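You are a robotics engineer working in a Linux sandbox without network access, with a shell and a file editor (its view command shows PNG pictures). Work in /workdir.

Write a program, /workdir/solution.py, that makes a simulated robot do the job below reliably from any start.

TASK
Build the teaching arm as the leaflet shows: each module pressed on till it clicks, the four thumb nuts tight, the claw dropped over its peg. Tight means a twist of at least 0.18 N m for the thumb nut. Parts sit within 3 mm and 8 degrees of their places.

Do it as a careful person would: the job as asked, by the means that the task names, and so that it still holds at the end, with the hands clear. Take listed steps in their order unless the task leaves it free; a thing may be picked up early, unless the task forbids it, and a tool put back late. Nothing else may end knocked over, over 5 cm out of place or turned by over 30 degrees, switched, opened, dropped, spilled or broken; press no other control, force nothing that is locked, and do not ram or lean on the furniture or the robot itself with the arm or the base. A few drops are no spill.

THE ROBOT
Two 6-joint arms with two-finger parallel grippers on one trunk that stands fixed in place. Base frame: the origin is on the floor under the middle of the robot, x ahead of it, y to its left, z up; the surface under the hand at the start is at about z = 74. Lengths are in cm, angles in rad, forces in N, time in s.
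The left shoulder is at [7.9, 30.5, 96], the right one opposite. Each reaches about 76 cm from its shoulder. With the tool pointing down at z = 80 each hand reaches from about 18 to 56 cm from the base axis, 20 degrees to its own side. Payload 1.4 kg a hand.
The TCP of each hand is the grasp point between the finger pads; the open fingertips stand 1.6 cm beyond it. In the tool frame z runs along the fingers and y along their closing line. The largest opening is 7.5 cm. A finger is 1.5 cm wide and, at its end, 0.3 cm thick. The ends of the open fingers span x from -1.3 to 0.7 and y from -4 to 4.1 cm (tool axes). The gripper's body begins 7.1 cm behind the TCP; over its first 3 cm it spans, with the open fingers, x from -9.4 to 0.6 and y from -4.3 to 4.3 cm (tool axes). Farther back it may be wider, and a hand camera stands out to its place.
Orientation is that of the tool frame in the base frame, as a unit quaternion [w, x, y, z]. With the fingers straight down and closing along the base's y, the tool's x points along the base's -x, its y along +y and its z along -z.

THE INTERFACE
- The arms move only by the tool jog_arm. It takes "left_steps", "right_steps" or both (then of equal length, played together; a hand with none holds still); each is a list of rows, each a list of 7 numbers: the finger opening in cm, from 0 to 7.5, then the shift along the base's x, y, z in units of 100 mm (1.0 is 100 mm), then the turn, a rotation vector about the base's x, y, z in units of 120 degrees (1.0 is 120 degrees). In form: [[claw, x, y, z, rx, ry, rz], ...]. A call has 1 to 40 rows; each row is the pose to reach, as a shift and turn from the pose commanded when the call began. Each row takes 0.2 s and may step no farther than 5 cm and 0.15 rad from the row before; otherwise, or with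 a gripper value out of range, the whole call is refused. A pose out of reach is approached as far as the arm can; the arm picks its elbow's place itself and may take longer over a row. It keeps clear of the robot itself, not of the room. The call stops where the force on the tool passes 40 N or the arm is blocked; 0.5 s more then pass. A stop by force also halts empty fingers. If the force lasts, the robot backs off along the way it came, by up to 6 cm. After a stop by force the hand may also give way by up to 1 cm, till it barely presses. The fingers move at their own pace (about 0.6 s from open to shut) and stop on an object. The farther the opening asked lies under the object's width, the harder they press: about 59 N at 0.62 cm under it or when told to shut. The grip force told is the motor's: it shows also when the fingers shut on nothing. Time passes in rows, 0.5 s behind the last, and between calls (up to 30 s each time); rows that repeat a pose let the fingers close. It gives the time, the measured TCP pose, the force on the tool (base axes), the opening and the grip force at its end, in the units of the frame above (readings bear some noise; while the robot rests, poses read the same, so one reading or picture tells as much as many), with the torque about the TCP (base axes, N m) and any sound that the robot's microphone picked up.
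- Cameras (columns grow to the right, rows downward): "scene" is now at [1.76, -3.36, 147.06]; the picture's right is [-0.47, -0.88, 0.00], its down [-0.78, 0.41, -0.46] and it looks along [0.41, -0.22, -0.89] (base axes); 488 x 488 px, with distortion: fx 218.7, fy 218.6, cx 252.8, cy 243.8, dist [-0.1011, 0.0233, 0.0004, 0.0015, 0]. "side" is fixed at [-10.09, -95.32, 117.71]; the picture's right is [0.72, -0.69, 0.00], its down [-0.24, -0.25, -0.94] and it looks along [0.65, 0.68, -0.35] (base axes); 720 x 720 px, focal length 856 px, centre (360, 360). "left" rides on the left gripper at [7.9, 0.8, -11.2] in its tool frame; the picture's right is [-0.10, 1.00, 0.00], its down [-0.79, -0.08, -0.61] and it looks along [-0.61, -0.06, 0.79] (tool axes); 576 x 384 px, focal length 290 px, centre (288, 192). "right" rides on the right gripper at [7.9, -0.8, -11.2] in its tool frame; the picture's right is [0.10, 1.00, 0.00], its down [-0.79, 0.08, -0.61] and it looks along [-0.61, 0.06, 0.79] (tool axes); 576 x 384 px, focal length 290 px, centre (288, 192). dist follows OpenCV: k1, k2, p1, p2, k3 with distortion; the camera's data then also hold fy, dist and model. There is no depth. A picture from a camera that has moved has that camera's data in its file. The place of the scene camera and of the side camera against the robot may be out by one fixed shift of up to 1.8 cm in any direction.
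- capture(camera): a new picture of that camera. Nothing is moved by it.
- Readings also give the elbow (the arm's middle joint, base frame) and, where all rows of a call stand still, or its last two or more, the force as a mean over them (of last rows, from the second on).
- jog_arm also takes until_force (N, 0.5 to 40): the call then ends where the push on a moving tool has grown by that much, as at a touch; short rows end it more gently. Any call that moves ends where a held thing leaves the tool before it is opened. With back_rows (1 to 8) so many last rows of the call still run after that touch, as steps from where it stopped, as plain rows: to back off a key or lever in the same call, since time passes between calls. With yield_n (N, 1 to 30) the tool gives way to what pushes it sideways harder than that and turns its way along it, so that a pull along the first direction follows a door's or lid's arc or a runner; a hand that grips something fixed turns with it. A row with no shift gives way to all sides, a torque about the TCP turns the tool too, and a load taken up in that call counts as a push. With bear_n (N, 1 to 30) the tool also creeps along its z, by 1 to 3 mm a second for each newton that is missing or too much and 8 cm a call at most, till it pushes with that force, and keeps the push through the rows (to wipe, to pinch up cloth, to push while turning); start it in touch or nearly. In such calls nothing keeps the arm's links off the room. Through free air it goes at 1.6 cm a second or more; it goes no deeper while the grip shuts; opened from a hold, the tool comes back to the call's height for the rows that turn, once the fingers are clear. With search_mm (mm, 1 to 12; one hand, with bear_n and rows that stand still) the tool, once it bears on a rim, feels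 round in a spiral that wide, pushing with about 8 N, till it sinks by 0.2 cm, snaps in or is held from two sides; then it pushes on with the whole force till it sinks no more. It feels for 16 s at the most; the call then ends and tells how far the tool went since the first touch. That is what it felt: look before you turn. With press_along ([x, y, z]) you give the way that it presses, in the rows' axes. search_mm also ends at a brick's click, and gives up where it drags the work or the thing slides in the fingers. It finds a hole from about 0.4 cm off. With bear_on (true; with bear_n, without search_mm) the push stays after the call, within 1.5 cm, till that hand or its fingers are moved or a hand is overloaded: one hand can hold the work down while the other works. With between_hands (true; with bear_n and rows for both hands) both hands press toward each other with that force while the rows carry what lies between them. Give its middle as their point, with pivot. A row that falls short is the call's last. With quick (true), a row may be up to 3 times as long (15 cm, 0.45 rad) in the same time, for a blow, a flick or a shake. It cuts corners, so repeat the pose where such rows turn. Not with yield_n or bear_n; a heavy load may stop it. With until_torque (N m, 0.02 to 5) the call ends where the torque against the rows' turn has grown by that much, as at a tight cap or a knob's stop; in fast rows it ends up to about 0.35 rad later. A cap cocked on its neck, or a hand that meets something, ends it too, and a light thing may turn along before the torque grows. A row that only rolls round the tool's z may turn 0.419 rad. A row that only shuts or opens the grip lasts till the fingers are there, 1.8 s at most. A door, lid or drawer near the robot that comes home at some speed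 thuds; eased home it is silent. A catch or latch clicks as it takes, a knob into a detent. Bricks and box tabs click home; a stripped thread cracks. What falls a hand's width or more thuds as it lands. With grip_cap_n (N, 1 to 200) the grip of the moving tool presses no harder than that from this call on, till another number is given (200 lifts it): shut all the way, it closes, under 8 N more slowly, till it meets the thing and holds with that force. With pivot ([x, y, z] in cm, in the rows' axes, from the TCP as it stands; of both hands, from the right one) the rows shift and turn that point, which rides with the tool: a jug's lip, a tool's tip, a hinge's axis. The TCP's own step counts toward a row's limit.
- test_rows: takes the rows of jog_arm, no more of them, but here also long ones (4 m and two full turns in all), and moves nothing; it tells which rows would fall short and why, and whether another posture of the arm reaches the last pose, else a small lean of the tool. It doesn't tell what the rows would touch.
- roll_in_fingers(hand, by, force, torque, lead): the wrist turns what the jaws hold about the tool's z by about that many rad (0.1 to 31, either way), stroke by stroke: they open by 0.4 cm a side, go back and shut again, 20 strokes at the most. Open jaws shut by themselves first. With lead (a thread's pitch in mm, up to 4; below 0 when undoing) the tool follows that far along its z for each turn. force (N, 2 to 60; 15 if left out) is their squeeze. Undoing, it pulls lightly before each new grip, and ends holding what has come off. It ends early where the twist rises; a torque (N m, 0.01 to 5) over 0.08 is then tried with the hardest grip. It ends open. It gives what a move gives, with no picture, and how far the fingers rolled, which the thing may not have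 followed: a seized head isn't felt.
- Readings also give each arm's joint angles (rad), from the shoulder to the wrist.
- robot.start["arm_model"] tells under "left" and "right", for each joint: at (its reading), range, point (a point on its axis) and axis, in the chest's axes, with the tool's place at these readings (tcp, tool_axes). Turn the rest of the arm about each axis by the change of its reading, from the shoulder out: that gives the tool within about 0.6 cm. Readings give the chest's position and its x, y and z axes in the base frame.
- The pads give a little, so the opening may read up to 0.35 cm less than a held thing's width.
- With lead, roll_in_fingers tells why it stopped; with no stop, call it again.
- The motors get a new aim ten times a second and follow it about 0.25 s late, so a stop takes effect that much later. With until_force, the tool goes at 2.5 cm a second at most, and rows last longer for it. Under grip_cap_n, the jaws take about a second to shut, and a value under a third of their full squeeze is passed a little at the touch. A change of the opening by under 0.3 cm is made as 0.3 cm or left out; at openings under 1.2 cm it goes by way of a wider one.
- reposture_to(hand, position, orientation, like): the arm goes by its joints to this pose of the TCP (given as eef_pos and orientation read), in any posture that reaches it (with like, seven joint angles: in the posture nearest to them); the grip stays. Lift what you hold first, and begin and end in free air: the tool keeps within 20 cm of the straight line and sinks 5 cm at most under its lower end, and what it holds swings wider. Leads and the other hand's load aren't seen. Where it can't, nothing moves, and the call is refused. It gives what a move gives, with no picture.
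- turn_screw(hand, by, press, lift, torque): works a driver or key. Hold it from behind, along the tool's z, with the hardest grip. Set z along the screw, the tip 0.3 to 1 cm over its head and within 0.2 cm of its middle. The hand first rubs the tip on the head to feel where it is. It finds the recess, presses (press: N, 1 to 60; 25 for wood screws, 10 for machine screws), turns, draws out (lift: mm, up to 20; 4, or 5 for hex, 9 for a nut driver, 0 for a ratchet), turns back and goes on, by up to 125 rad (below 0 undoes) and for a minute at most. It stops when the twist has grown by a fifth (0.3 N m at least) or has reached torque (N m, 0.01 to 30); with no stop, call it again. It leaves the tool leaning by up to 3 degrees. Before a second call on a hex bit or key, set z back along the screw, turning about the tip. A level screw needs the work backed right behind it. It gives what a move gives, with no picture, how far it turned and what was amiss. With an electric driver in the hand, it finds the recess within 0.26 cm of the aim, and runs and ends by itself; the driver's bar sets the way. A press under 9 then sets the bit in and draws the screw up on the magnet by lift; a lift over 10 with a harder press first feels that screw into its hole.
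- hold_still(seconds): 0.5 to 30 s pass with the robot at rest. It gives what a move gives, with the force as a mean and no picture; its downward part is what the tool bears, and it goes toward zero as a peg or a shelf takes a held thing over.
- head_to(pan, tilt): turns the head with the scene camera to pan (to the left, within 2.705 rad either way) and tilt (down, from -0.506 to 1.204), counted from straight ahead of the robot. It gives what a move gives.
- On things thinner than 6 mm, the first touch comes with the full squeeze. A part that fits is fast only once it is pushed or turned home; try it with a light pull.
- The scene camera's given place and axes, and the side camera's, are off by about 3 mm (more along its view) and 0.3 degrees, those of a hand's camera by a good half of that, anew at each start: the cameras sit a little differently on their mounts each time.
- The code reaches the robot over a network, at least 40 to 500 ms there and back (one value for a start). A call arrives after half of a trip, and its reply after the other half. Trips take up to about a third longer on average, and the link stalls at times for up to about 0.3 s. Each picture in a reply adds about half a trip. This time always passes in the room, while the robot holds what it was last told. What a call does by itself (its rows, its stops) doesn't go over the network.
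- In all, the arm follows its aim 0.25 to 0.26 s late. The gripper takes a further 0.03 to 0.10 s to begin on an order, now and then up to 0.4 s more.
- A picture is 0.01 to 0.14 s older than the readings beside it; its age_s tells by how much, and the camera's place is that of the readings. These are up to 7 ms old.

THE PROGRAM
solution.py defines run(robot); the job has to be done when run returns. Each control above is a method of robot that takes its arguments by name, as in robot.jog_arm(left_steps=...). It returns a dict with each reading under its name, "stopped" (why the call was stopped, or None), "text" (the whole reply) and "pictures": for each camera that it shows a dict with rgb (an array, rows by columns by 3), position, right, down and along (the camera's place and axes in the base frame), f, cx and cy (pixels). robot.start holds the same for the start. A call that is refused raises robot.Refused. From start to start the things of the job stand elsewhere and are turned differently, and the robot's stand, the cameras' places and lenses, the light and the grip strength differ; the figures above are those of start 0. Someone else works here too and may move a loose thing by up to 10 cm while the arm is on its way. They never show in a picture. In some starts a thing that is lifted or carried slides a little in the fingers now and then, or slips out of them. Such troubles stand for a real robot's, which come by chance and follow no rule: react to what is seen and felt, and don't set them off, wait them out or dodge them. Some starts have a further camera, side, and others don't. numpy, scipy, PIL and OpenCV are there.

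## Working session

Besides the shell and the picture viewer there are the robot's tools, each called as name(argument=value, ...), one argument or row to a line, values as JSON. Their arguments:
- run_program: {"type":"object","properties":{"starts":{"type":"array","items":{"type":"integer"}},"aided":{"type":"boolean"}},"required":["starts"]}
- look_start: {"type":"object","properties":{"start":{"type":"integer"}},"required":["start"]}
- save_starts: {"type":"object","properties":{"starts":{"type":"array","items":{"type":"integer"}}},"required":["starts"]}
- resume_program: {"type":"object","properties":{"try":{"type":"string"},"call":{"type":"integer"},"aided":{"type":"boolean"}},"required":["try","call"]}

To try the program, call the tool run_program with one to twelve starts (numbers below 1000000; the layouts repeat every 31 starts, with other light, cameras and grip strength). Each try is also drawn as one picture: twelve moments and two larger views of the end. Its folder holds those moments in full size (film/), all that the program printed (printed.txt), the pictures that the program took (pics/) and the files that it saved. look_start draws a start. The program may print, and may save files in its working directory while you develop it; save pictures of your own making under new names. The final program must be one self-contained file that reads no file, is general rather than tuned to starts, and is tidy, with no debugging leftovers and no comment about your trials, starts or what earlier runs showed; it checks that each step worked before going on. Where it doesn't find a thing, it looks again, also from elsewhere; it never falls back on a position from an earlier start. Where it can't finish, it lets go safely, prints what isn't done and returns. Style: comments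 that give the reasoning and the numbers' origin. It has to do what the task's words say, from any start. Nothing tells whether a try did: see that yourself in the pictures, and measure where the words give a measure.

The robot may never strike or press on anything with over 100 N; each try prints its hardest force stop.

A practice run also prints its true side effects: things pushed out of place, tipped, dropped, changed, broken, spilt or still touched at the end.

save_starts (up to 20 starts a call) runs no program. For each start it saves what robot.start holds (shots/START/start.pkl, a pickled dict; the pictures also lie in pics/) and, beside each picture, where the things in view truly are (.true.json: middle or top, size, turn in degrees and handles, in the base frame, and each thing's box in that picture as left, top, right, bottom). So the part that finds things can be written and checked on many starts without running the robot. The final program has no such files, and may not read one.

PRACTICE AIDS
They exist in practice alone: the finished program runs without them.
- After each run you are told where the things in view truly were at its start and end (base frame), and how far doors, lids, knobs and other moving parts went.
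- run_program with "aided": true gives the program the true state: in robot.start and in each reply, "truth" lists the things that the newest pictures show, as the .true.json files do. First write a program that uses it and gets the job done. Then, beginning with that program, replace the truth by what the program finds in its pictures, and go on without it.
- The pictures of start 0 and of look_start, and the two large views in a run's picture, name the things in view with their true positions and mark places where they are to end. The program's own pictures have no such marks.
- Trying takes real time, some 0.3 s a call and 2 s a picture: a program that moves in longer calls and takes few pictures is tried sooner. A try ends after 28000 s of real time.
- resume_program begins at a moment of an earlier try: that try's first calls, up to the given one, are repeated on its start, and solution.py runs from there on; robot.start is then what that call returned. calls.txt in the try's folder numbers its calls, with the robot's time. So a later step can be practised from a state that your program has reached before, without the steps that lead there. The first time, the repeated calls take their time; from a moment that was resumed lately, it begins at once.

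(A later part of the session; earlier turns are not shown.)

View /workdir/v/s352.png

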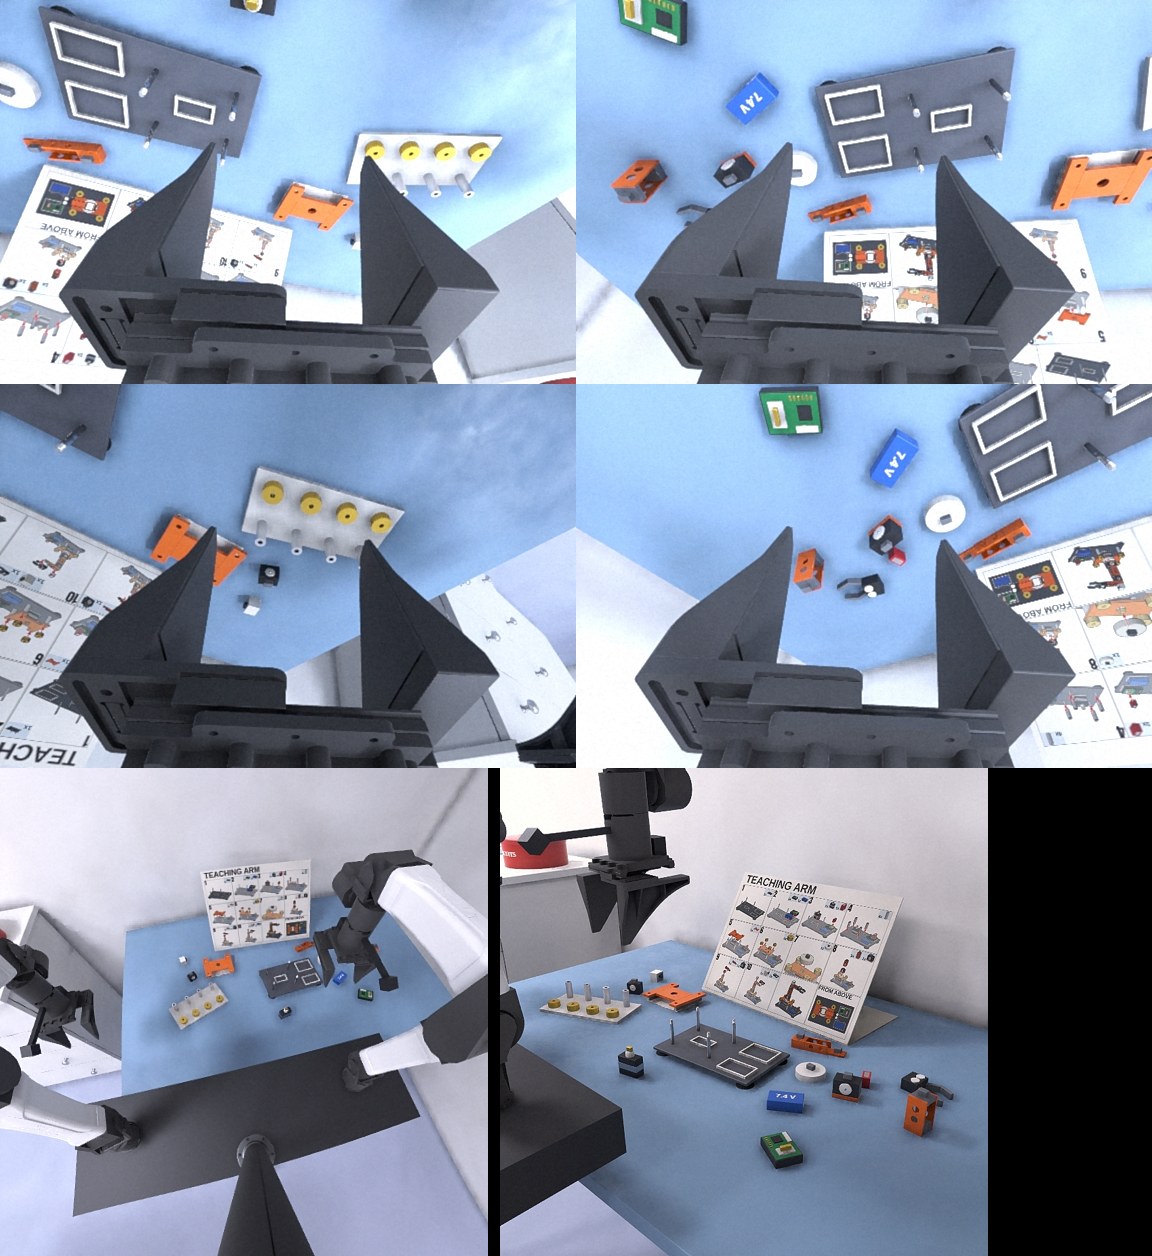

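```bash
cd /workdir; sed -n 260,800p src/h_job.py
```

```text
# ---------------------------------------------------------------- running a nut down

class Tightening:
    """Turns a nut that has caught its thread, stroke by stroke, till it is tight.

    The pads slip on the nut at about 0.012 N m for each newton of squeeze. That limits the twist
    to less than what would turn the whole base on the table (about 0.6 N m).
    """

    WIDTH, OPEN = 2.45, 4.4         # the nut between the pads; a centimetre a side to swing back
    # A free nut reads up to 0.13 N m from the joints' friction; tight is 0.18 more than that.
    FREE, TIGHT = .17, .33
    # In long sweeps the joints trail their commands by this much more than in small steps.
    FRICTION = 1.8

    def __init__(self, world, part, swing, squeeze):
        self.world, self.part, self.swing, self.arm = world, part, swing, swing.arm
        self.nut, self.squeeze = world[part.name], squeeze
        # The squeeze for trying the nut (N), and the rise in twist that ends a long turn (N m).
        self.firm, self.alarm = 40, .12
        self.middle = self.heading = (swing.first + swing.last) / 2

    def height(self):
        return self.nut.local[2, 3] - self.part.seat[2, 3]

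    def at(self, heading):
        """The tool's pose; while the nut stands high there is room to take it lower down."""
        seat = raised(self.part.seat, max(self.height(), 0) / 2)
        return self.swing.at(move(self.world['base'].pose, seat[:3, 3]), heading)

    def arc(self, end):
        """The rows that swing the hand on to this heading."""
        count = int(np.ceil(abs(end - self.heading) / self.swing.stride))
        headings, self.heading = np.linspace(self.heading, end, count + 1), end
        return self.arm.rows_for(self.at(headings), self.FRICTION)

    def see(self):
        """Takes a picture; returns how far the hand is from where it should be."""
        world, arm = self.world, self.arm
        world.kalman.loosen(self.nut, spread6(.005, .05, .1, 0))
        world.kalman.loosen(arm.tool, spread6(.08, .08, .25, .25))
        world.kalman.loosen(world['base'], spread6(.1, 0, 0, .6))
        view = arm.capture()
        world.confirm(arm, view, world.study(arm, view), world['base'])
        log('  nut %.2f'%self.height(), 'F', arm.force, 'off', fmt(step_between(self.at(self.heading), arm.tool.pose)), 'base', world['base'].pose[:2, 3], '%.1f'%(yaw_of(world['base'].pose) / DEG), 'offset', arm.offset / DEG)   #DEV
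        return np.linalg.norm(step_between(self.at(self.heading), arm.tool.pose)[:3])

    def come_in(self):
        """Comes along the fingers from free air, which shows what the commands are off by."""
        arm = self.arm
        arm.steer(back(self.at(self.heading), 4.5), back(self.at(self.heading), 2.5), stride=1.2)
        arm.steer(self.at(self.heading), free=False)

    def return_to(self, heading):
        """Opens, swings back and sees that the fingers stand on either side of the nut's axis.

        A tilted fingertip reaches down beside the nut only with one corner, so half a centimetre
        off it would squeeze the nut's rim and ride up on it.
        """
        arm = self.arm
        rows = self.arc(heading)
        arm.jog([arm.aim] + rows[1:] + rows[-1:], self.OPEN, quick=True)
        for attempt in range(6):
            miss = self.see()
            if miss > .8 or miss > .35 and attempt == 2:
                self.come_in()
                continue
            # One swing's lag is partly chance, so only some of it is learnt.
            arm.offset += .6 * (arm.aim - arm.q - arm.drag - arm.offset)
            if miss < .35:
                return
            arm.steer(self.at(heading), free=False)
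        raise Setback('the fingers do not come to stand beside it')

    def turn_to(self, heading, force, **manner):
        """Grips and turns; returns the twist at the end. The squeeze is full 0.62 cm under."""
        arm, rows = self.arm, self.arc(heading)
        opening = self.WIDTH - .62 * force / self.squeeze
        arm.jog(rows[:1] + rows + rows[-1:], [self.OPEN] + [opening] * (len(rows) + 1), quick=True,
                **manner)
        log('  turned', 'tq', arm.torque, 'grip', arm.squeeze, arm.gap, 'F', arm.force, 'off', fmt(step_between(self.at(self.heading), arm.tool.pose)))   #DEV
        return arm.torque[2]

    def stroke(self):
        """One long turn with a light grip; returns whether the nut may have come to its seat.

        Pads that slip on it for long would walk off it, so a rising twist ends the turn.
        """
        arm, low = self.arm, self.height() < .2
        manner = {'until_torque': self.alarm} if low else {}
        self.return_to(self.swing.first)
        try:
            twist = self.turn_to(self.swing.last, 27, **manner)         # 27 N slip at 0.32 N m
        except Stopped:
            turned = yaw_of(arm.tool.pose @ inv(self.at(self.middle)))
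            log('  stopped at', round(turned / DEG), 'tq', arm.torque, 'grip', arm.squeeze, arm.gap, 'F', arm.force)   #DEV
            # Should the nut prove free, that was the joints' friction.
            self.heading, self.alarm = self.middle + turned, min(self.alarm + .05, .22)
            return True
        return arm.squeeze < 7 or low and twist > self.FREE

    def prove(self):
        """Turns on in small steps with a firmer grip; returns whether it twice reads tight."""
        self.return_to(self.middle + 15 * DEG)
        twists = [0, self.turn_to(self.middle + 5 * DEG, self.firm)]
        if self.arm.squeeze < self.firm / 4:
            self.nut.found = False
            raise Setback('the fingers have missed it')
        while sorted(twists)[-2] < self.TIGHT and self.heading > self.swing.last:
            if len(twists) > 8 or len(twists) > 3 and max(twists) < self.FREE:
                break
            self.arm.jog(self.arc(self.heading - 5 * DEG)[1:])
            twists.append(self.arm.torque[2])
        log('  prove', self.firm, np.array(twists), self.arm.squeeze)   #DEV
        twist = sorted(twists)[-2]
        # Between free and tight it is the pads that slip; 8 N more hold 0.1 N m more.
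        self.firm += 8 * (.22 < twist < self.TIGHT)
        return twist >= self.TIGHT

    def run_down(self):
        sweep, unproved = self.swing.first - self.swing.last, 0
        # Twice the six turns of the thread are allowed for.
        for _ in range(int(24 * np.pi / sweep)):
            # The pictures give the height to about a turn of the 1 mm thread.
            unproved += sweep * (self.height() < .13)
            if self.stroke() or unproved > 2 * np.pi:
                unproved = 0
                if self.prove():
                    return True
        return False

    def visit(self, work):
        """Comes to the nut, does the work and draws back."""
        self.see()
        try:
            self.come_in()
            return work()
        finally:
            # Opening before anything else, as the least turn back would slacken it.
            self.arm.opening = self.OPEN
            let_go(self.arm, self.OPEN, 3.5)

    def run(self):
        """A nut can bind short of its seat and be free again after it has been let go.

        So it has to prove tight on a further visit, and on three if it still looks high.
        """
        for _ in range(4):
            if not self.visit(self.run_down):
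                break
            if all(self.visit(self.prove) for _ in range(1 if self.height() < .07 else 3)):
                return
        raise Setback('it does not get tight')


# ---------------------------------------------------------------- the job

class Job:
    """The whole job: look round, fit the parts in their order, and take the hands clear."""

    def __init__(self, robot):
        self.robot, self.world = robot, World(robot)
        self.chance, self.failures = np.random.default_rng(0), 0
        # Each hand's full squeeze, the arm that last moved, and the latest grip with its gap.
        self.squeeze, self.last_arm, self.grip, self.gap = {}, None, None, 0.
        self.done = []

    @property
    def troubles(self):
        """The last two come of sums on a picture or a plan that has nothing in it."""
        return Setback, self.robot.Refused, ValueError, IndexError

    def whim(self, count):
        """Random costs that grow with each failure at a part."""
        return self.chance.uniform(0, .5 * min(self.failures, 3), count)

    # ---- getting about

    def park(self, arm):
        """Takes a hand to its own side, 25 cm over the table, unless it is about there."""
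        side = np.sign(arm.foot[1])
        T = pose((30, 42 * side, 99), tool_axes(20 * DEG * side, 5 * DEG))
        if np.linalg.norm(step_between(T, arm.tool.pose)[:3]) > 11:
            travel(self.world, arm, arm.inverse(T))

    def bring(self, arm, q, opening=None):
        """Moves one arm, with the other out of its way."""
        for other in self.world.arms:
            if other is not arm:
                self.park(other)
        travel(self.world, arm, q, opening)
        self.last_arm = arm

    def view_of(self, arm, spot, **how):
        """A picture of a spot, or None if the arm can't get one."""
        q = vantage(self.world, arm, np.array(spot, float), **how)
        if q is None:
            return None
        self.bring(arm, q, WIDEST)
        return arm.capture()

    # ---- finding

    def survey(self):
        """Finds the base, then photographs the table to both sides of it.

        A picture is sharp enough over about 40 cm of table, so views 20 cm apart show each spot
        twice. The base is sought along the middle of the arms' reach.
        """
        world = self.world
        right, left = world.arms
        for y in (-12, -35, 5, -55):
            view = self.view_of(right, (50, y, TABLE_Z))
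            world.take_tint(right, [view])
            merit, T = world.sight_base(right, view)
            if merit > .25:
                break
        else:
            raise Setback('the base is not to be seen')
        shots = [(right, view)]
        for arm, offsets in ((right, ((14, -8), (16, -32), (-6, -14), (-6, -34))),
                             (left, ((0, 0), (14, 16), (16, 36), (-6, 14), (-6, 36)))):
            for offset in offsets:
                view = self.view_of(arm, (*(T[:2, 3] + offset), TABLE_Z))
                shots += [(arm, view)] if view else []
        world.survey(shots)
        for name in SOUGHT:
            if not world[name].known:
                try:
                    self.seek(world[name])
                except Setback as setback:
                    print(f'{setback}; it will be sought again later')

    def seek(self, thing):
        """Looks for a lost thing: around its last place from several sides, then everywhere."""
        world = self.world
        thing = next(t for t in thing.chain()[::-1] if not t.found)
        base, last = world['base'].pose[:3, 3], thing.pose[:3, 3]
        views = []
        if last.any():
            # From 23 cm up a picture takes in the 10 cm by which a thing may have been moved.
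            views = [(last, 17, 0), ((*last[:2], TABLE_Z), 23, .6), ((*last[:2], TABLE_Z), 23, -.6)]
        spots = [base + (dx, dy, 0) for dx in (-14, 2, 18) for dy in (-42, -21, 0, 21, 42)]
        spots.sort(key=lambda spot: np.linalg.norm(spot - last))
        views += [(spot, 20, swing) for swing in (0, .6) for spot in spots]
        log('SEEK', thing.name, last)   #DEV
        for spot, height, swing in views:
            shot = self.look_at(spot, height=height, swing=swing)
            if not shot:
                continue
            if thing.name in ('base', 'tray'):
                found = world.relock(*shot, thing) or world.find(thing, [shot])
            else:
                found = world.relock(*shot, thing) or world.find(thing, [shot], range(6), ASTRAY)
                found = found and (thing.parent or self.examine(thing))
            if found:
                return
        raise Setback(f'the {thing.name} is not to be seen')

    def look_at(self, spot, **how):
        """The nearer arm and its picture of a spot, or None."""
        arm = min(self.world.arms, key=lambda arm: np.linalg.norm(arm.foot - spot))
        view = self.view_of(arm, spot, **how)
        if view:
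            self.world.study(arm, view)
        return view and (arm, view)

    def examine(self, thing):
        """Takes close-ups from three sides, as one picture doesn't tell how a fallen part lies."""
        world, spot = self.world, move(thing.pose, thing.shape.middle)
        thing.found = False
        # After a setback the views are flatter, lest the same pictures mislead again.
        shots = [self.look_at(spot, height=12, swing=swing, slant=20 * (self.failures % 2))
                 for swing in (-.8, .8, 0)]
        shots = [shot for shot in shots if shot]
        self._ex = thing.name, [(arm.side, view.n) for arm, view in shots], spot; dump(self, f'x{ROBOT.n}_{thing.kind}.pkl')   #DEV
        # A part that lies flat shows nearly its full support; with less it may lean on something.
        if shots and not world.find(thing, shots, range(6), .68, spot):
            world.find(thing, shots, range(6), LIKELY, spot, propped=thing.kind not in ROUND)
        if thing.found:   #DEV
            log('   examined', thing.name, rest_of(thing.pose), thing.pose[:3, 3], round(lean_of(thing.pose) / DEG, 1))   #DEV
        return thing.found

    # ---- handling

    def pick(self, part, plan):
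        """Looks twice on the way in, grips, and checks the width that the fingers have met."""
        world, arm, grip = self.world, plan.arm, plan.grip
        thing, planned = world[part.name], world[part.name].pose
        standoff = grip.standoff
        self.bring(arm, arm.joints_for(back(planned @ grip.pose, standoff)), plan.opening)
        for far in (True, False):
            view = arm.capture()
            world.confirm(arm, view, world.study(arm, view), thing)
            if far and part.kind == 'disc' and thing.parent is None:
                world.read_peg(arm, view, thing)
            moved = step_between(planned, thing.pose)
            log('  approach', fmt(step_between(arm.tool.pose, thing.pose @ grip.pose)), 'moved', fmt(moved))   #DEV
            # Farther than this from where it was planned for, the grip may no longer have room.
            if np.linalg.norm(moved[:3]) > 2 or np.linalg.norm(moved[3:]) > 12 * DEG:
                raise Setback('it lies elsewhere than thought', blame=False)
            if far:
                grasp = thing.pose @ grip.pose
                arm.steer(back(grasp, standoff - .8), back(grasp, 2.2), stride=1.2)
        rows = arm.rows_for(arm.line([back(thing.pose @ grip.pose, d) for d in (1.5, 0)], .8))
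        arm.jog(rows + rows[-1:] * 3, [plan.opening] * (len(rows) + 1) + [0, 0])
        log('  gripped', arm.gap, arm.squeeze, arm.force, fmt(step_between(arm.tool.pose, thing.pose @ grip.pose)))   #DEV
        self.gap = arm.gap
        # The pads give by up to 0.35 cm, and the widths are known to about a millimetre.
        if not grip.hold.width - grip.hold.boss - .43 < self.gap < grip.width + .27:
            self.world.kalman.loosen(thing, spread6(.5, .1, 2, 8))
            let_go(arm, plan.opening, standoff)
            raise Setback(f'the fingers met something {self.gap:.1f} cm wide')
        self.squeeze[arm] = arm.squeeze
        if world['stand'].parent is thing:
            world['stand'].attach(None)
        thing.attach(arm.tool)
        arm.held, self.grip, thing.support, thing.fitted = thing, grip, 0, False
        self.square_up(arm, thing, grip)

    def lift(self, arm, rise):
        """Lifts the part and looks at how it has settled between the pads."""
        world, thing = self.world, arm.held
        arm.steer(raised(arm.tool.pose, rise), stride=1.2)
        world.kalman.loosen(thing, [.04, .01, .04, .1 * DEG, .4 * DEG, .1 * DEG])
        before = thing.local   #DEV
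        watch(world, arm)
        log('  lifted', fmt(step_between(before, thing.local)), round(float(thing.support), 2), arm.gap)   #DEV

    def square_up(self, arm, thing, grip):
        """Feeds in that shutting the fingers has centred the part and laid it flat to the pads."""
        kalman, flat_sided = self.world.kalman, grip.hold.closing is not None
        yaw = 6 if flat_sided else 2 if thing.kind == 'disc' else 0
        # Pads that have missed a boss hold the part by the middle of its body.
        centre = grip.centre * [arm.gap > grip.hold.width - .43, 1, 1]
        # A part that is met askew either turns to the pads or stays wedged by its corners.
        if grip.skew and arm.gap < grip.hold.width + .1:
            thing.local = thing.local @ pose(centre, yaw=grip.skew) @ pose(-centre)
        elif grip.skew:
            flat_sided = False
        kalman.loosen(thing, [.05 + .4 * abs(grip.skew), .4, .03, 2 * DEG, .7 * DEG, yaw * DEG],
                      thing.local[:3, :3] @ grip.faces)
        T, slopes = thing.within(arm.tool)
        lever = T[:3, :3] @ centre
        rows = [(slopes[:3] - cross_matrix(lever) @ slopes[3:])[1]]
        residuals, spread = [-(T[:3, 3] + lever)[1]], [.04]
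        for axis in grip.faces.T[[2, 0] if flat_sided else [2]]:
            along = T[:3, :3] @ axis
            rows.append(-(cross_matrix(along) @ slopes[3:])[1])
            residuals.append(-along[1])
            spread.append(.4 * DEG)
        kalman.observe(np.array(rows), np.array(residuals), spread)

    def put_down(self, arm, spot, opening):
        """Sets the held part on the table, feeling for it."""
        world, thing = self.world, arm.held
        self.bring(arm, arm.joints_for(raised(setting_down(arm, spot), 2.5)))
        watch(world, arm)
        goal = setting_down(arm, spot)
        # Where something stops the hand this near the table, it is safest to let go right there.
        with contextlib.suppress(Stopped):
            arm.steer(raised(goal, .7), stride=.7)
            touch = min(arm.force[2], 5) + 3        # 3 N beyond the joints' friction
            for height in (-.1, -.4, -.7, -1.):
                if arm.force[2] < touch:
                    arm.steer(raised(goal, height), stride=.3, free=False)
                    log('  down', height, arm.force, touch)   #DEV
        askew = np.linalg.norm(step_between(spot, thing.pose)[3:5]) > 12 * DEG
        thing.rest_on(None, thing.shape.on_table(thing.pose), spread6(.3, .03, .2, 3))
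        let_go(arm, opening, self.grip.standoff)
        if askew:
            thing.found = False
            raise Setback('it may have fallen over as it was set down', blame=False)
        view = arm.capture()
        world.confirm(arm, view, world.study(arm, view), thing)

    def relay(self, part, spot, plan):
        """Takes a part to another spot on the table."""
        thing = self.world[part.name]
        self.pick(part, plan)
        self.lift(plan.arm, 3.5)
        arrival = spot @ plan.spin @ plan.grip.pose @ thing.local
        self.put_down(plan.arm, thing.shape.on_table(arrival), plan.release)

    def set_aside(self, arm):
        """Puts the held part on a free spot that leaves the hand room, lying as it does now."""
        thing = arm.held
        spots = free_spots(self.world, thing, rest_of(thing.pose))
        grasps = spots @ inv(spots[0]) @ setting_down(arm, spots[0])
        rooms = [(*hand_room(self.world, arm, thing, [raised(grasps[k], .4)], self.grip, 2.5,
                             spares=(1.4,)), spots[k])
                 for k in np.argsort(strain(arm, grasps, 3.5))[:40]]
        opening, _, spot = max(rooms, key=lambda room: min(room[1], .1))
        self.put_down(arm, spot, opening)

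    def free_hands(self):
        """After a setback: sets down what a hand still holds, and draws the hands back."""
        world = self.world
        for arm in world.arms:
            thing = arm.held
            if thing:
                arm.jog([arm.aim] * 2)
            if thing and arm.gap < .3:
                # It has slipped out, and lies somewhere below.
                thing.rest_on(None, thing.shape.on_table(thing.pose), spread6(1, .05, .5, 6))
                arm.held, thing.found = None, False
            elif thing:
                if arm.gap < self.gap - 1:
                    # It has slipped, and the fingers have caught it by its narrower top.
                    top = thing.pose[2, 3] + thing.shape.extent(thing.pose[2, :3])[1]
                    fall = max(0, top - move(arm.tool.pose, PAD)[2] - .7)
                    thing.local = inv(arm.tool.pose) @ raised(thing.pose, -fall)
                self.set_aside(arm)
            elif clearance(world, arm, arm.q, arm.gap)[0] < .5:
                let_go(arm, max(arm.opening, min(arm.gap + 1.2, WIDEST)), 4)

    # ---- one part after another

    def shift_of(self, part):
        """How far a part is from its seat."""
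        T = inv(self.world[part.host].pose) @ self.world[part.name].pose
        return T[:3, 3] - part.seat[:3, 3]

    def is_on(self, part):
        """Only what was pushed home counts: a part that falls onto its seat merely looks so."""
        # The task allows 3 mm; after a click or a caught thread only a gross miss would gainsay it.
        allowed = 1.2 if part.clicks or part.kind == 'nut' else .3
        return self.world[part.name].fitted and abs(self.shift_of(part)).max() < allowed

    def stand_up(self, part):
        """Rights a part that has fallen over; from upside down that may take four moves."""
        world, thing = self.world, self.world[part.name]
        for _ in range(4):
            righting = rest_of(thing.pose) and plan_righting(world, part, thing.pose, self.whim)
            if righting:
                log('===== righting', part.name, rest_of(thing.pose), rest_of(righting[0]))   #DEV
                self.relay(part, *righting)
        if rest_of(thing.pose):
            raise Setback('it lies toppled over')

    def set_on(self, part):
        """Takes a part to its seat, by way of the table where that gives a much better grip."""
        world, thing = self.world, self.world[part.name]
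        self.stand_up(part)
        *aside, height = self.shift_of(part)
        over_seat = np.linalg.norm(aside) < .5
        engaged = over_seat and thing.parent is world[part.host] and height < part.depth - .1
        for _ in range(3):
            target = world[part.host].pose @ part.seat
            plan = plan_move(world, part, thing.pose, target, True, self.whim)
            cost = plan.cost if plan else np.inf
            # A second move takes half a minute, so it has to make the fitting much easier.
            stopover = cost > 1.6 and not over_seat and plan_stopover(
                world, part, thing.pose, target, self.whim)
            if not stopover or stopover[0] + 1.2 > cost:
                break
            _, spot, plan = stopover
            log('===== stopover', part.name, plan.arm.side, round(plan.grip.heading / DEG), round(plan.grip.tilt / DEG), round(plan.grip.skew / DEG), 'cost %.1f -> %.1f' % (cost, stopover[0]), spot[:2, 3])   #DEV
            self.relay(part, spot, plan)
            plan = None
        if not plan:
            raise Setback('no hand can take it to its seat')
        log('=====', part.name, plan.arm.side, round(plan.grip.heading / DEG), round(plan.grip.tilt / DEG), 'cost %.1f' % plan.cost, plan.opening, plan.release)   #DEV
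        self.pick(part, plan)
        fitting = Fitting(world, part, plan, engaged)
        if not engaged:
            self.lift(plan.arm, max(3.5, over_seat * (part.depth + 2 - height)))
            self.bring(plan.arm, plan.arm.joints_for(fitting.goal(part.depth + 2)))
        fitting.run()

    def tighten(self, part):
        world = self.world
        swing = plan_swing(world, world[part.name], (world['base'].pose @ part.seat)[:3, 3],
                           Tightening.OPEN, self.last_arm)
        arm = swing.arm
        log('===== strokes', part.name, arm.side, 'tilt', round(swing.grip.tilt / DEG), 'sweep', round((swing.first - swing.last) / DEG), 'secs', round(swing.seconds()))   #DEV
        dump(self, f'j{ROBOT.n}_tig{part.name[-1]}.pkl')   #DEV
        # A hand that has gripped nothing yet is taken to squeeze a little under the task's 59 N.
        tightening = Tightening(world, part, swing, self.squeeze.get(arm, 55.))
        ready = back(tightening.at(tightening.heading), 4.5)
        self.bring(arm, arm.joints_for(ready), Tightening.OPEN)
        tightening.run()

    def fit(self, part):
        """Gets one part on, starting afresh after each setback. Returns whether it is on.

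        It gives up after five setbacks of its own making; a part that was moved isn't one.
        """
        thing, self.failures = self.world[part.name], 0
        for attempt in range(14):
            try:
                if attempt:
                    self.free_hands()
                for needed in (self.world['base'], thing):
                    while not needed.known:
                        self.seek(needed)
                if not self.is_on(part):
                    self.set_on(part)
                if self.is_on(part):
                    thing.attach(self.world[part.host])
                    if part.kind == 'nut':
                        self.tighten(part)
                    return True
            except self.troubles as setback:
                print(f'{part.name}: {setback}')
                log('SETBACK', part.name, setback, '|', ' '.join(f'{f.name}:{f.lineno}' for f in traceback.extract_tb(setback.__traceback__)))   #DEV
                self.failures += getattr(setback, 'blame', True)
                if self.failures > 4:
                    break
                # Repeated trouble may mean that it doesn't lie the way it seems to.
                thing.found &= self.failures < 2 or thing.parent is not None
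        return False

    def run(self):
        try:
            self.survey()
            self.build()
        except Exception as trouble:        # whatever it is, the hands still have to let go safely
            print(trouble)
            log(traceback.format_exc())   #DEV
        self.finish()

    def build(self):
        for part in PARTS:
            if part in self.done: continue   #DEV
            dump(self, f'j{ROBOT.n}_{part.name[:3] + part.name[-1]}.pkl')   #DEV
            if not self.fit(part):
                break
            self.done.append(part)

    def finish(self):
        """Lets go of everything, takes the hands clear and says what is not done."""
        for step in (self.free_hands, *(lambda arm=arm: self.park(arm) for arm in self.world.arms)):
            try:
                step()
            except self.troubles as setback:
                print(setback)
        missing = [part.name for part in PARTS if part not in self.done]
        print('Not done: ' + ', '.join(missing) if missing else 'The teaching arm is built.')
        log('END', missing)   #DEV
```

```bash
cd /workdir; cat src/c_vision.py; cat dev/t_fin.py; cat dev/mk.py; cat dev/m_full.py; cat dev/m_common.py
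```

```text
# ---------------------------------------------------------------- pictures

def colour_features(rgb):
    """Log red/green, log blue/green and log brightness: light and colour cast only shift them."""
    log = np.log(np.asarray(rgb, 'f4') + 10)        # 10 grey levels drown the grain of dark pixels
    return np.stack([log[..., 0] - log[..., 1], log[..., 2] - log[..., 1], log.mean(-1)], -1)


# Each colour's features less the table's, as they spread in hand pictures of the kit:
# three means, three standard deviations and the correlations 0-1, 0-2 and 1-2.
COLOURS = np.array([
    (0, 0, 0, .5, .5, .8, 0, 0, 0),                                 # anything
    (-.003, .003, -.061, .026, .025, .182, -.05, .09, -.11),        # table
    (.121, -.064, -1.161, .054, .055, .268, -.62, .40, -.44),       # black
    (.153, -.089, -.493, .026, .027, .167, -.08, -.03, .01),        # slate
    (.141, -.080, -.562, .033, .034, .281, -.36, .24, -.33),        # grey
    (.186, -.175, .240, .028, .026, .197, -.12, -.09, -.06),        # white
    (.755, -.656, -.277, .141, .160, .288, -.53, -.32, .17),        # orange
    (.350, -.898, -.329, .087, .120, .289, -.12, -.12, .15),        # gold
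    (-.357, -.561, -.570, .283, .104, .253, -.23, .43, -.16),       # green
    (1.174, -.023, -.882, .137, .089, .277, -.01, -.09, -.04),      # red
    (-.249, .392, -.504, .139, .110, .345, -.51, .41, -.35),        # blue
    (.167, -.139, .048, .036, .041, .195, -.59, .14, -.21),         # aluminium
    (.065, -.021, -.505, .067, .054, .232, -.80, -.24, .21),        # steel
    (.110, -.080, -.250, .060, .060, .330, -.80, .20, -.20),        # what mirrors its surroundings
    (.164, -.119, -.783, .031, .033, .215, -.30, .24, -.26),        # finger
])
TINT = COLOURS[:, :3].astype('f4')
WHITEN = np.array([np.linalg.cholesky(np.linalg.inv(
    np.outer(row[:3], row[:3]) * [[1, row[3], row[4]], [row[3], 1, row[5]], [row[4], row[5], 1]]))
    for row in COLOURS[:, 3:]], 'f4')


def misfit(features, colour):
    z = np.einsum('...i,...ij->...j', features - TINT[colour], WHITEN[colour])
    return (z * z).sum(-1)


def likeness(features, colour):
    """Log likelihood of a colour: zero at four standard deviations, long-tailed for shadows."""
    z = (features - TINT[colour]) @ WHITEN[colour]
    return (6 - 5 * np.log1p((z * z).sum(-1) / 7)).astype('f4')


class View:
    """One hand-camera picture, its colours taken relative to the blue of the table."""

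    def __init__(self, picture, table_tint):
        self.rgb = picture['rgb'].astype('f4')
        self.size = np.array(self.rgb.shape[1::-1])
        self.focal = picture['f']
        self.centre = np.array([picture['cx'], picture['cy']]) - .5
        axes = np.array([picture['right'], picture['down'], picture['along']]).T
        self.reported = pose(picture['position'], nearest_rotation(axes))
        self.features = colour_features(cv2.GaussianBlur(self.rgb, (0, 0), .6)) - table_tint

    def project(self, points):
        return points[..., :2] / np.maximum(points[..., 2:], .5) * self.focal + self.centre

    def rays(self, pixels):
        flat = (pixels.reshape(-1, 2) - self.centre) / self.focal
        return np.c_[flat, np.ones(len(flat))]

    def inside(self, pixels, margin=0):
        return ((pixels >= margin) & (pixels < self.size - 1 - margin)).all(-1)


def sample(image, pixels):
    return cv2.remap(image, pixels.astype('f4'), None, cv2.INTER_LINEAR,
                     borderMode=cv2.BORDER_REPLICATE)


class Edges:
    """The visible edge points of one shape, each with up to three steps in the picture near it."""

    def __init__(self, view, items, k, table, reach):
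        self.view, self.count = view, 0
        shape, T = items[k]
        eye = -T[:3, 3] @ T[:3, :3]
        # A point every 4 pixels, leaving out edges that are seen within 15 degrees of end-on.
        spacing = 4 * max(np.linalg.norm(eye - shape.middle), 8) / view.focal
        points, directions = shape.outline(eye, spacing)
        seen = move(T, points)
        pixels = view.project(seen)
        tangent = view.project(move(T, points + .02 * directions)) - pixels
        keep = (seen[:, 2] > 3) & view.inside(pixels, 4)
        keep &= np.linalg.norm(tangent, axis=1) * seen[:, 2] > .005 * view.focal
        if keep.sum() < 6:
            return
        points, z, pixels, tangent = points[keep], seen[keep, 2:], pixels[keep], unit(tangent[keep])
        normal = tangent[:, ::-1] * [1, -1]

        # Rays to both sides of each point tell whether it shows, and between which colours.
        beside = pixels[:, None] + np.array([[-2.2], [-.4], [.4], [2.2]]) * normal[:, None]
        depth, colour, facing, item = (a.reshape(len(z), 4, *a.shape[1:])
                                       for a in cast(items, view.rays(beside), table))
        left, right = colour[:, 1], colour[:, 2]
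        # Within 3 mm of its own depth, a surface is taken to belong to the edge and not to hide it.
        keep = (depth[:, 1:3] > z - .25).all(1)
        keep &= ((item[:, 1:3] == k) & (depth[:, 1:3] < z + .35)).any(1)
        keep &= ~((item != k) & (depth < z - .3)).any(1)
        keep &= (left != right) | ((facing[:, 1] * facing[:, 2]).sum(1) < .8)
        if keep.sum() < 6:
            return
        self.points, self.pixels, self.normal = points[keep], pixels[keep], normal[keep]
        self.count = len(self.points)
        left, right, colour = left[keep], right[keep], colour[keep]
        vague = np.isin([left, right], (ANY, STEEL, MIRROR)).any(0)
        narrow = (colour[:, 0] != left) | (colour[:, 3] != right)
        # Mere folds, strips thinner than the blur, and metal show less dependably than other edges.
        self.trust = (np.where(left == right, .25, 1) * np.where(narrow, .4, 1)
                      * np.where(vague, .5, 1))
        self._match(tangent[keep], left, right, vague, reach)

    def _match(self, tangent, left, right, vague, reach):
        """Scores every step along each normal by its strength and the colours to its sides."""
        offsets = np.arange(-reach - 2, reach + 2.1, .5)
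        line = self.pixels[:, None] + offsets[:, None] * self.normal[:, None]
        profile = sum(sample(self.view.rgb, line + s * tangent[:, None]) for s in (-1.2, 0, 1.2))
        rise = (profile[:, 5:-3] - profile[:, 3:-5]) / 3
        strength = np.sqrt(rise.mean(-1) ** 2 + .5 * rise.var(-1))
        features = sample(self.view.features, line)
        # Blur mixes the colours beside an edge, so they may be seven deviations off (misfit 45).
        fit = 1 / (1 + (misfit(features[:, :-8], left[:, None]) / 45) ** 2)
        fit /= 1 + (misfit(features[:, 8:], right[:, None]) / 45) ** 2
        weight = np.array([2, 2, 1.])
        wanted = (TINT[right] - TINT[left]) * weight
        got = (features[:, 7:-1] - features[:, 1:-7]) * weight
        agreement = np.clip(.2 + 1.3 * (unit(got) * unit(wanted)[:, None]).sum(-1), 0, 1)
        distinct = ~vague & (np.linalg.norm(wanted, axis=1) > .3)
        # A step of 8 grey levels counts half; the grain makes ones of two or three.
        score = fit * np.where(distinct[:, None], agreement, .6) / (1 + (8 / (strength + .1)) ** 2)
        before, at, after = strength[:, :-2], strength[:, 1:-1], strength[:, 2:]
        score = score[:, 1:-1] * ((at >= before) & (at > after))
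        vertex = np.clip(.5 * (before - after) / np.minimum(before - 2 * at + after, -1e-6), -1, 1)
        best = np.argsort(-score, 1)[:, :3]
        self.weights = np.take_along_axis(score, best, 1)
        self.offsets = np.take_along_axis(offsets[5:-5] + .5 * vertex, best, 1)

    def system(self, T, blur):
        """Residuals, weights and slopes for a step of the shape, given as T in camera axes."""
        seen = move(T, self.points)
        shift = ((self.view.project(seen) - self.pixels) * self.normal).sum(1)
        residuals = self.offsets - shift[:, None]
        weights = self.weights * np.exp(-.5 * (residuals / blur) ** 2)
        total = weights.sum(1)
        self.hit = total / (total + .15)        # a faint step or a wrong colour is half a hit
        lateral = self.normal * self.view.focal / seen[:, 2:]
        slope = np.c_[lateral, -(lateral * seen[:, :2]).sum(1) / seen[:, 2]]
        return ((weights * residuals).sum(1) / (total + 1e-12), self.hit * self.trust,
                np.c_[slope, np.cross(seen - T[:3, 3], slope)])

    def support(self):
        """The share of the expected edges that the picture bears out."""
        return self.hit @ self.trust / self.trust.sum()


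class Evidence:
    """How much better each colour explains each pixel than what is known to be there."""

    CELL = 2        # every second pixel is enough for a first find

    def __init__(self, view, camera, items):
        self.view, self.camera, self.to_camera = view, camera, inv(camera)
        width, height = view.size
        self.pixels = np.stack(np.meshgrid(np.arange(0, width, self.CELL),
                                           np.arange(0, height, self.CELL)), -1)
        features = view.features[::self.CELL, ::self.CELL]
        self.like = np.stack([likeness(features, c) for c in range(len(TINT))])
        self.like[ANY] = 0
        # Beyond the table's rim anything may show, so nothing counts there.
        self.blue = cv2.morphologyEx((self.like[TABLE] > 2).astype('u1'), cv2.MORPH_OPEN,
                                     np.ones((5, 5)))
        self.on_table = np.zeros_like(self.blue)
        if self.blue.any():
            cv2.fillConvexPoly(self.on_table, cv2.convexHull(cv2.findNonZero(self.blue)), 1)
        self.back = np.maximum(self.like[TABLE], 0)
        self.depth = np.full(self.back.shape, np.inf)
        self.explain(items)

    def render(self, items):
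        return (a.reshape(self.back.shape + a.shape[1:]) for a in
                cast(items, self.view.rays(self.pixels), self.to_camera @ pose(UP * TABLE_Z)))

    def explain(self, items):
        """Takes known things (shape, pose in the base frame) out of the running."""
        depth, colour, _, item = self.render([(shape, self.to_camera @ T) for shape, T in items])
        for c in np.unique(colour[item >= 0]):
            covered = (colour == c) & (item >= 0)
            grown = cv2.dilate(covered.astype('u1'), np.ones((3, 3))) > 0
            self.back[grown] = np.maximum(self.back, self.like[WHITE if c == ANY else c])[grown]
        self.depth = np.minimum(self.depth, np.where(item >= 0, depth, np.inf))

    def score(self, shape, poses, thinning=1):
        """Per pose: the gain summed over the surface (cm2), the area that shows, that in all.

        A pixel's gain is held within 3 either way, so that no glint or shadow can decide.
        """
        places, normals, colours, areas = (a[::thinning] for a in shape.skin())
        seen = (self.to_camera @ poses).astype('f4')
        eyes = -(seen[:, None, :3, 3] @ seen[:, :3, :3])[:, 0]
        facing = thinning * areas * np.maximum(unit(eyes - shape.middle) @ normals.T, 0)
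        x, y, z = np.moveaxis(seen[:, :3, :3] @ places.T.astype('f4') + seen[:, :3, 3:], 1, 0)
        scale = self.view.focal / self.CELL / np.maximum(z, 1)
        u = (x * scale + (self.view.centre[0] / self.CELL + .5)).astype(int)
        v = (y * scale + (self.view.centre[1] / self.CELL + .5)).astype(int)
        rows, columns = self.back.shape
        inside = (u > 0) & (u < columns) & (v > 0) & (v < rows) & (z > 3)
        cell = (v * columns + u) * inside
        weight = facing * (inside & (self.depth.take(cell) > z - .5) & (colours != ANY))
        gain = self.like.take(cell + colours * self.back.size) - self.back.take(cell)
        return (np.clip(gain, -3, 3) * weight).sum(1), weight.sum(1), facing.sum(1)

    def cover(self, shape, seen):
        """The gain summed over the pixels that a shape covers, given its pose in camera axes."""
        depth, colour, _, item = self.render([(shape, seen)])
        gain = np.take_along_axis(self.like, colour[None], 0)[0] - self.back
        return np.clip(gain, -3, 3)[(item == 0) & (colour != ANY) & (depth < self.depth + .5)].sum()

    def shows_table(self, places):
        pixels = self.view.project(move(self.to_camera, places))
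        return sample(self.blue, pixels / self.CELL) * self.view.inside(pixels)

    def spots(self, shape, height):
        """Places at this height where a main colour of the shape lies unexplained."""
        _, _, colours, areas = shape.skin()
        main = [c for c in set(colours) - {ANY} if areas[colours == c].sum() > .12 * areas.sum()]
        free = (self.like[main].max(0) - self.back > 1.5) & (self.on_table > 0)
        free = cv2.morphologyEx(free.astype('u1'), cv2.MORPH_OPEN, np.ones((2, 2))) > 0
        rays = self.view.rays(self.pixels[free]) @ self.camera[:3, :3].T
        rays = rays[rays[:, 2] < -.2]
        return self.camera[:3, 3] + rays * (height - self.camera[2, 3]) / rays[:, 2:]
from tools import *
src=open('t_ex.py').read().split('import lib')[0]; exec(src)
import final_out, numpy as np
class R(Replay):
    worst=0
    def __getattr__(s,name):
        f=Replay.__getattr__(s,name)
        def call(**kw):
            old=s.L[s.n][2]
            for k in kw:
                if k.endswith('steps') and k in old:
                    a,b=np.array(kw[k]),np.array(old[k])
                    R.worst=max(R.worst,abs(a-b).max() if a.shape==b.shape else 9)
            return f(**kw)
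        return call
r=R(sys.argv[1],0)
try: final_out.run(r)
except SystemExit as e: print(e)
print(sys.argv[1],r.n,len(r.L),R.worst)
# builds solution.py for practice: library + recorder + a main file
import sys,glob
parts=[open(f).read() for f in sorted(glob.glob('/workdir/src/[a-z]_*.py'))]
lib=''.join(parts)+'\n'+open('/workdir/dev/rec.py').read()
open('/workdir/dev/lib.py','w').write(lib)
if len(sys.argv)>1:
    open('/workdir/solution.py','w').write(lib+'\n'+'\n'.join(open(f).read() for f in sys.argv[1:]))
@guarded
def run(robot):
    Job(robot).run()
PARK={'right':((30,-42,99),-20,5),'left':((30,42,99),20,5)}
def parked(a):
    p,h,t=PARK[a.side]; return a.inverse(pose(p,tool_axes(h*DEG,t*DEG)))
def survey0(world):
    def go(a,q):
        r=a.jog(a.between(a.aim,q,4)+[q])
    for a in world.arms: go(a,parked(a))
    shots=[]
    for a in world.arms:
        for p,h,t in(((33,-50,97),-15,0),((42,-52,97),-10,20),((42,-30,97),0,20),((34,-26,97),0,0),((34,-5,97),15,0),((42,-8,95),10,20)) if a.side=='right' else (((33,42,97),10,0),((42,38,97),0,20),((42,15,97),-10,20),((34,18,97),-5,0),((33,-2,97),-20,5)):
            go(a,a.inverse(pose(p,tool_axes(h*DEG,t*DEG)))); shots.append((a,a.capture()))
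        go(a,parked(a))
    world.survey(shots)
    log(world.supports)
def look(world,arm):
    v=arm.capture(); s=world.study(arm,v); snap(world,arm,v)
    log('look',' '.join(f'{t.name}:{x:.2f}' for t,x in s.items())); return s
def pick(world,part,plan):
    arm,grip,thing=plan.arm,plan.grip,world[part.name]; K=world.kalman
    travel(world,arm,arm.joints_for(raised(thing.pose@grip.pose,4.5)),plan.opening)
    look(world,arm); log('hover err',fmt(step_between(arm.tool.pose,thing.pose@grip.pose)))
    arm.steer(raised(thing.pose@grip.pose,2.2)); look(world,arm); log('err',fmt(step_between(arm.tool.pose,thing.pose@grip.pose)))
    arm.steer(thing.pose@grip.pose,.8); log('err',fmt(step_between(arm.tool.pose,thing.pose@grip.pose)),arm.force)
    r=arm.grip(0.); log('gap',arm.gap,r[arm.side+'_finger_force'],said(r),arm.force)
    if thing.name=='deck': world['stand'].attach(None)
    thing.attach(arm.tool); arm.held=thing
    before=thing.local
    # closing centres and squares the part
    axes=thing.local[:3,:3]@about(2,grip.heading)
    K.loosen(thing,[.05,.4,.03,2*DEG,.7*DEG,(6 if grip.closing is not None else 2 if thing.kind=='disc' else 0)*DEG],axes)
    T,sl=thing.within(arm.tool); c=T[:3,:3]@grip.centre
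    rows=[(sl[:3]-cross_matrix(c)@sl[3:])[1]]; res=[-(T[:3,3]+c)[1]]; sp=[.04]
    for v in [UP]+([about(2,grip.heading)[:,0]] if grip.closing is not None else []):
        w=T[:3,:3]@v; rows.append((-cross_matrix(w)@sl[3:])[1]); res.append(-w[1]); sp.append(.4*DEG)
    K.observe(np.array(rows),np.array(res),sp)
    log('in hand',fmt(step_between(before,thing.local))); before=thing.local
    look(world,arm); log('seen',fmt(step_between(before,thing.local))); before=thing.local
    arm.steer(raised(arm.tool.pose,4.5),1.5); K.loosen(thing,[.02,.01,.02,.1*DEG,.4*DEG,.1*DEG])
    look(world,arm); log('lifted',fmt(step_between(before,thing.local)),'gap',arm.gap,'sd',fmt(K.spread(thing.within(arm.camera)[1])))
def misfit_of(world,part,plan):
    T,sl=world[part.name].within(world[part.host]); return step_between(part.seat@plan.spin,T),world.kalman.spread(sl)
def goal(world,part,plan,h,off=(0,0,0)):
    return raised(world[part.host].pose@pose(off)@part.seat@plan.spin,h)@inv(world[part.name].local)
def report(world,part,plan,tag):
    e,sd=misfit_of(world,part,plan); log(tag,fmt(e),'sd',fmt(sd),'F',plan.arm.force)
def said(r): return ' / '.join(l for l in r['text'].split('\n') if not l.startswith(('clock','left_','right_','chest','head pan','left joints','right joints')))[:300]
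```

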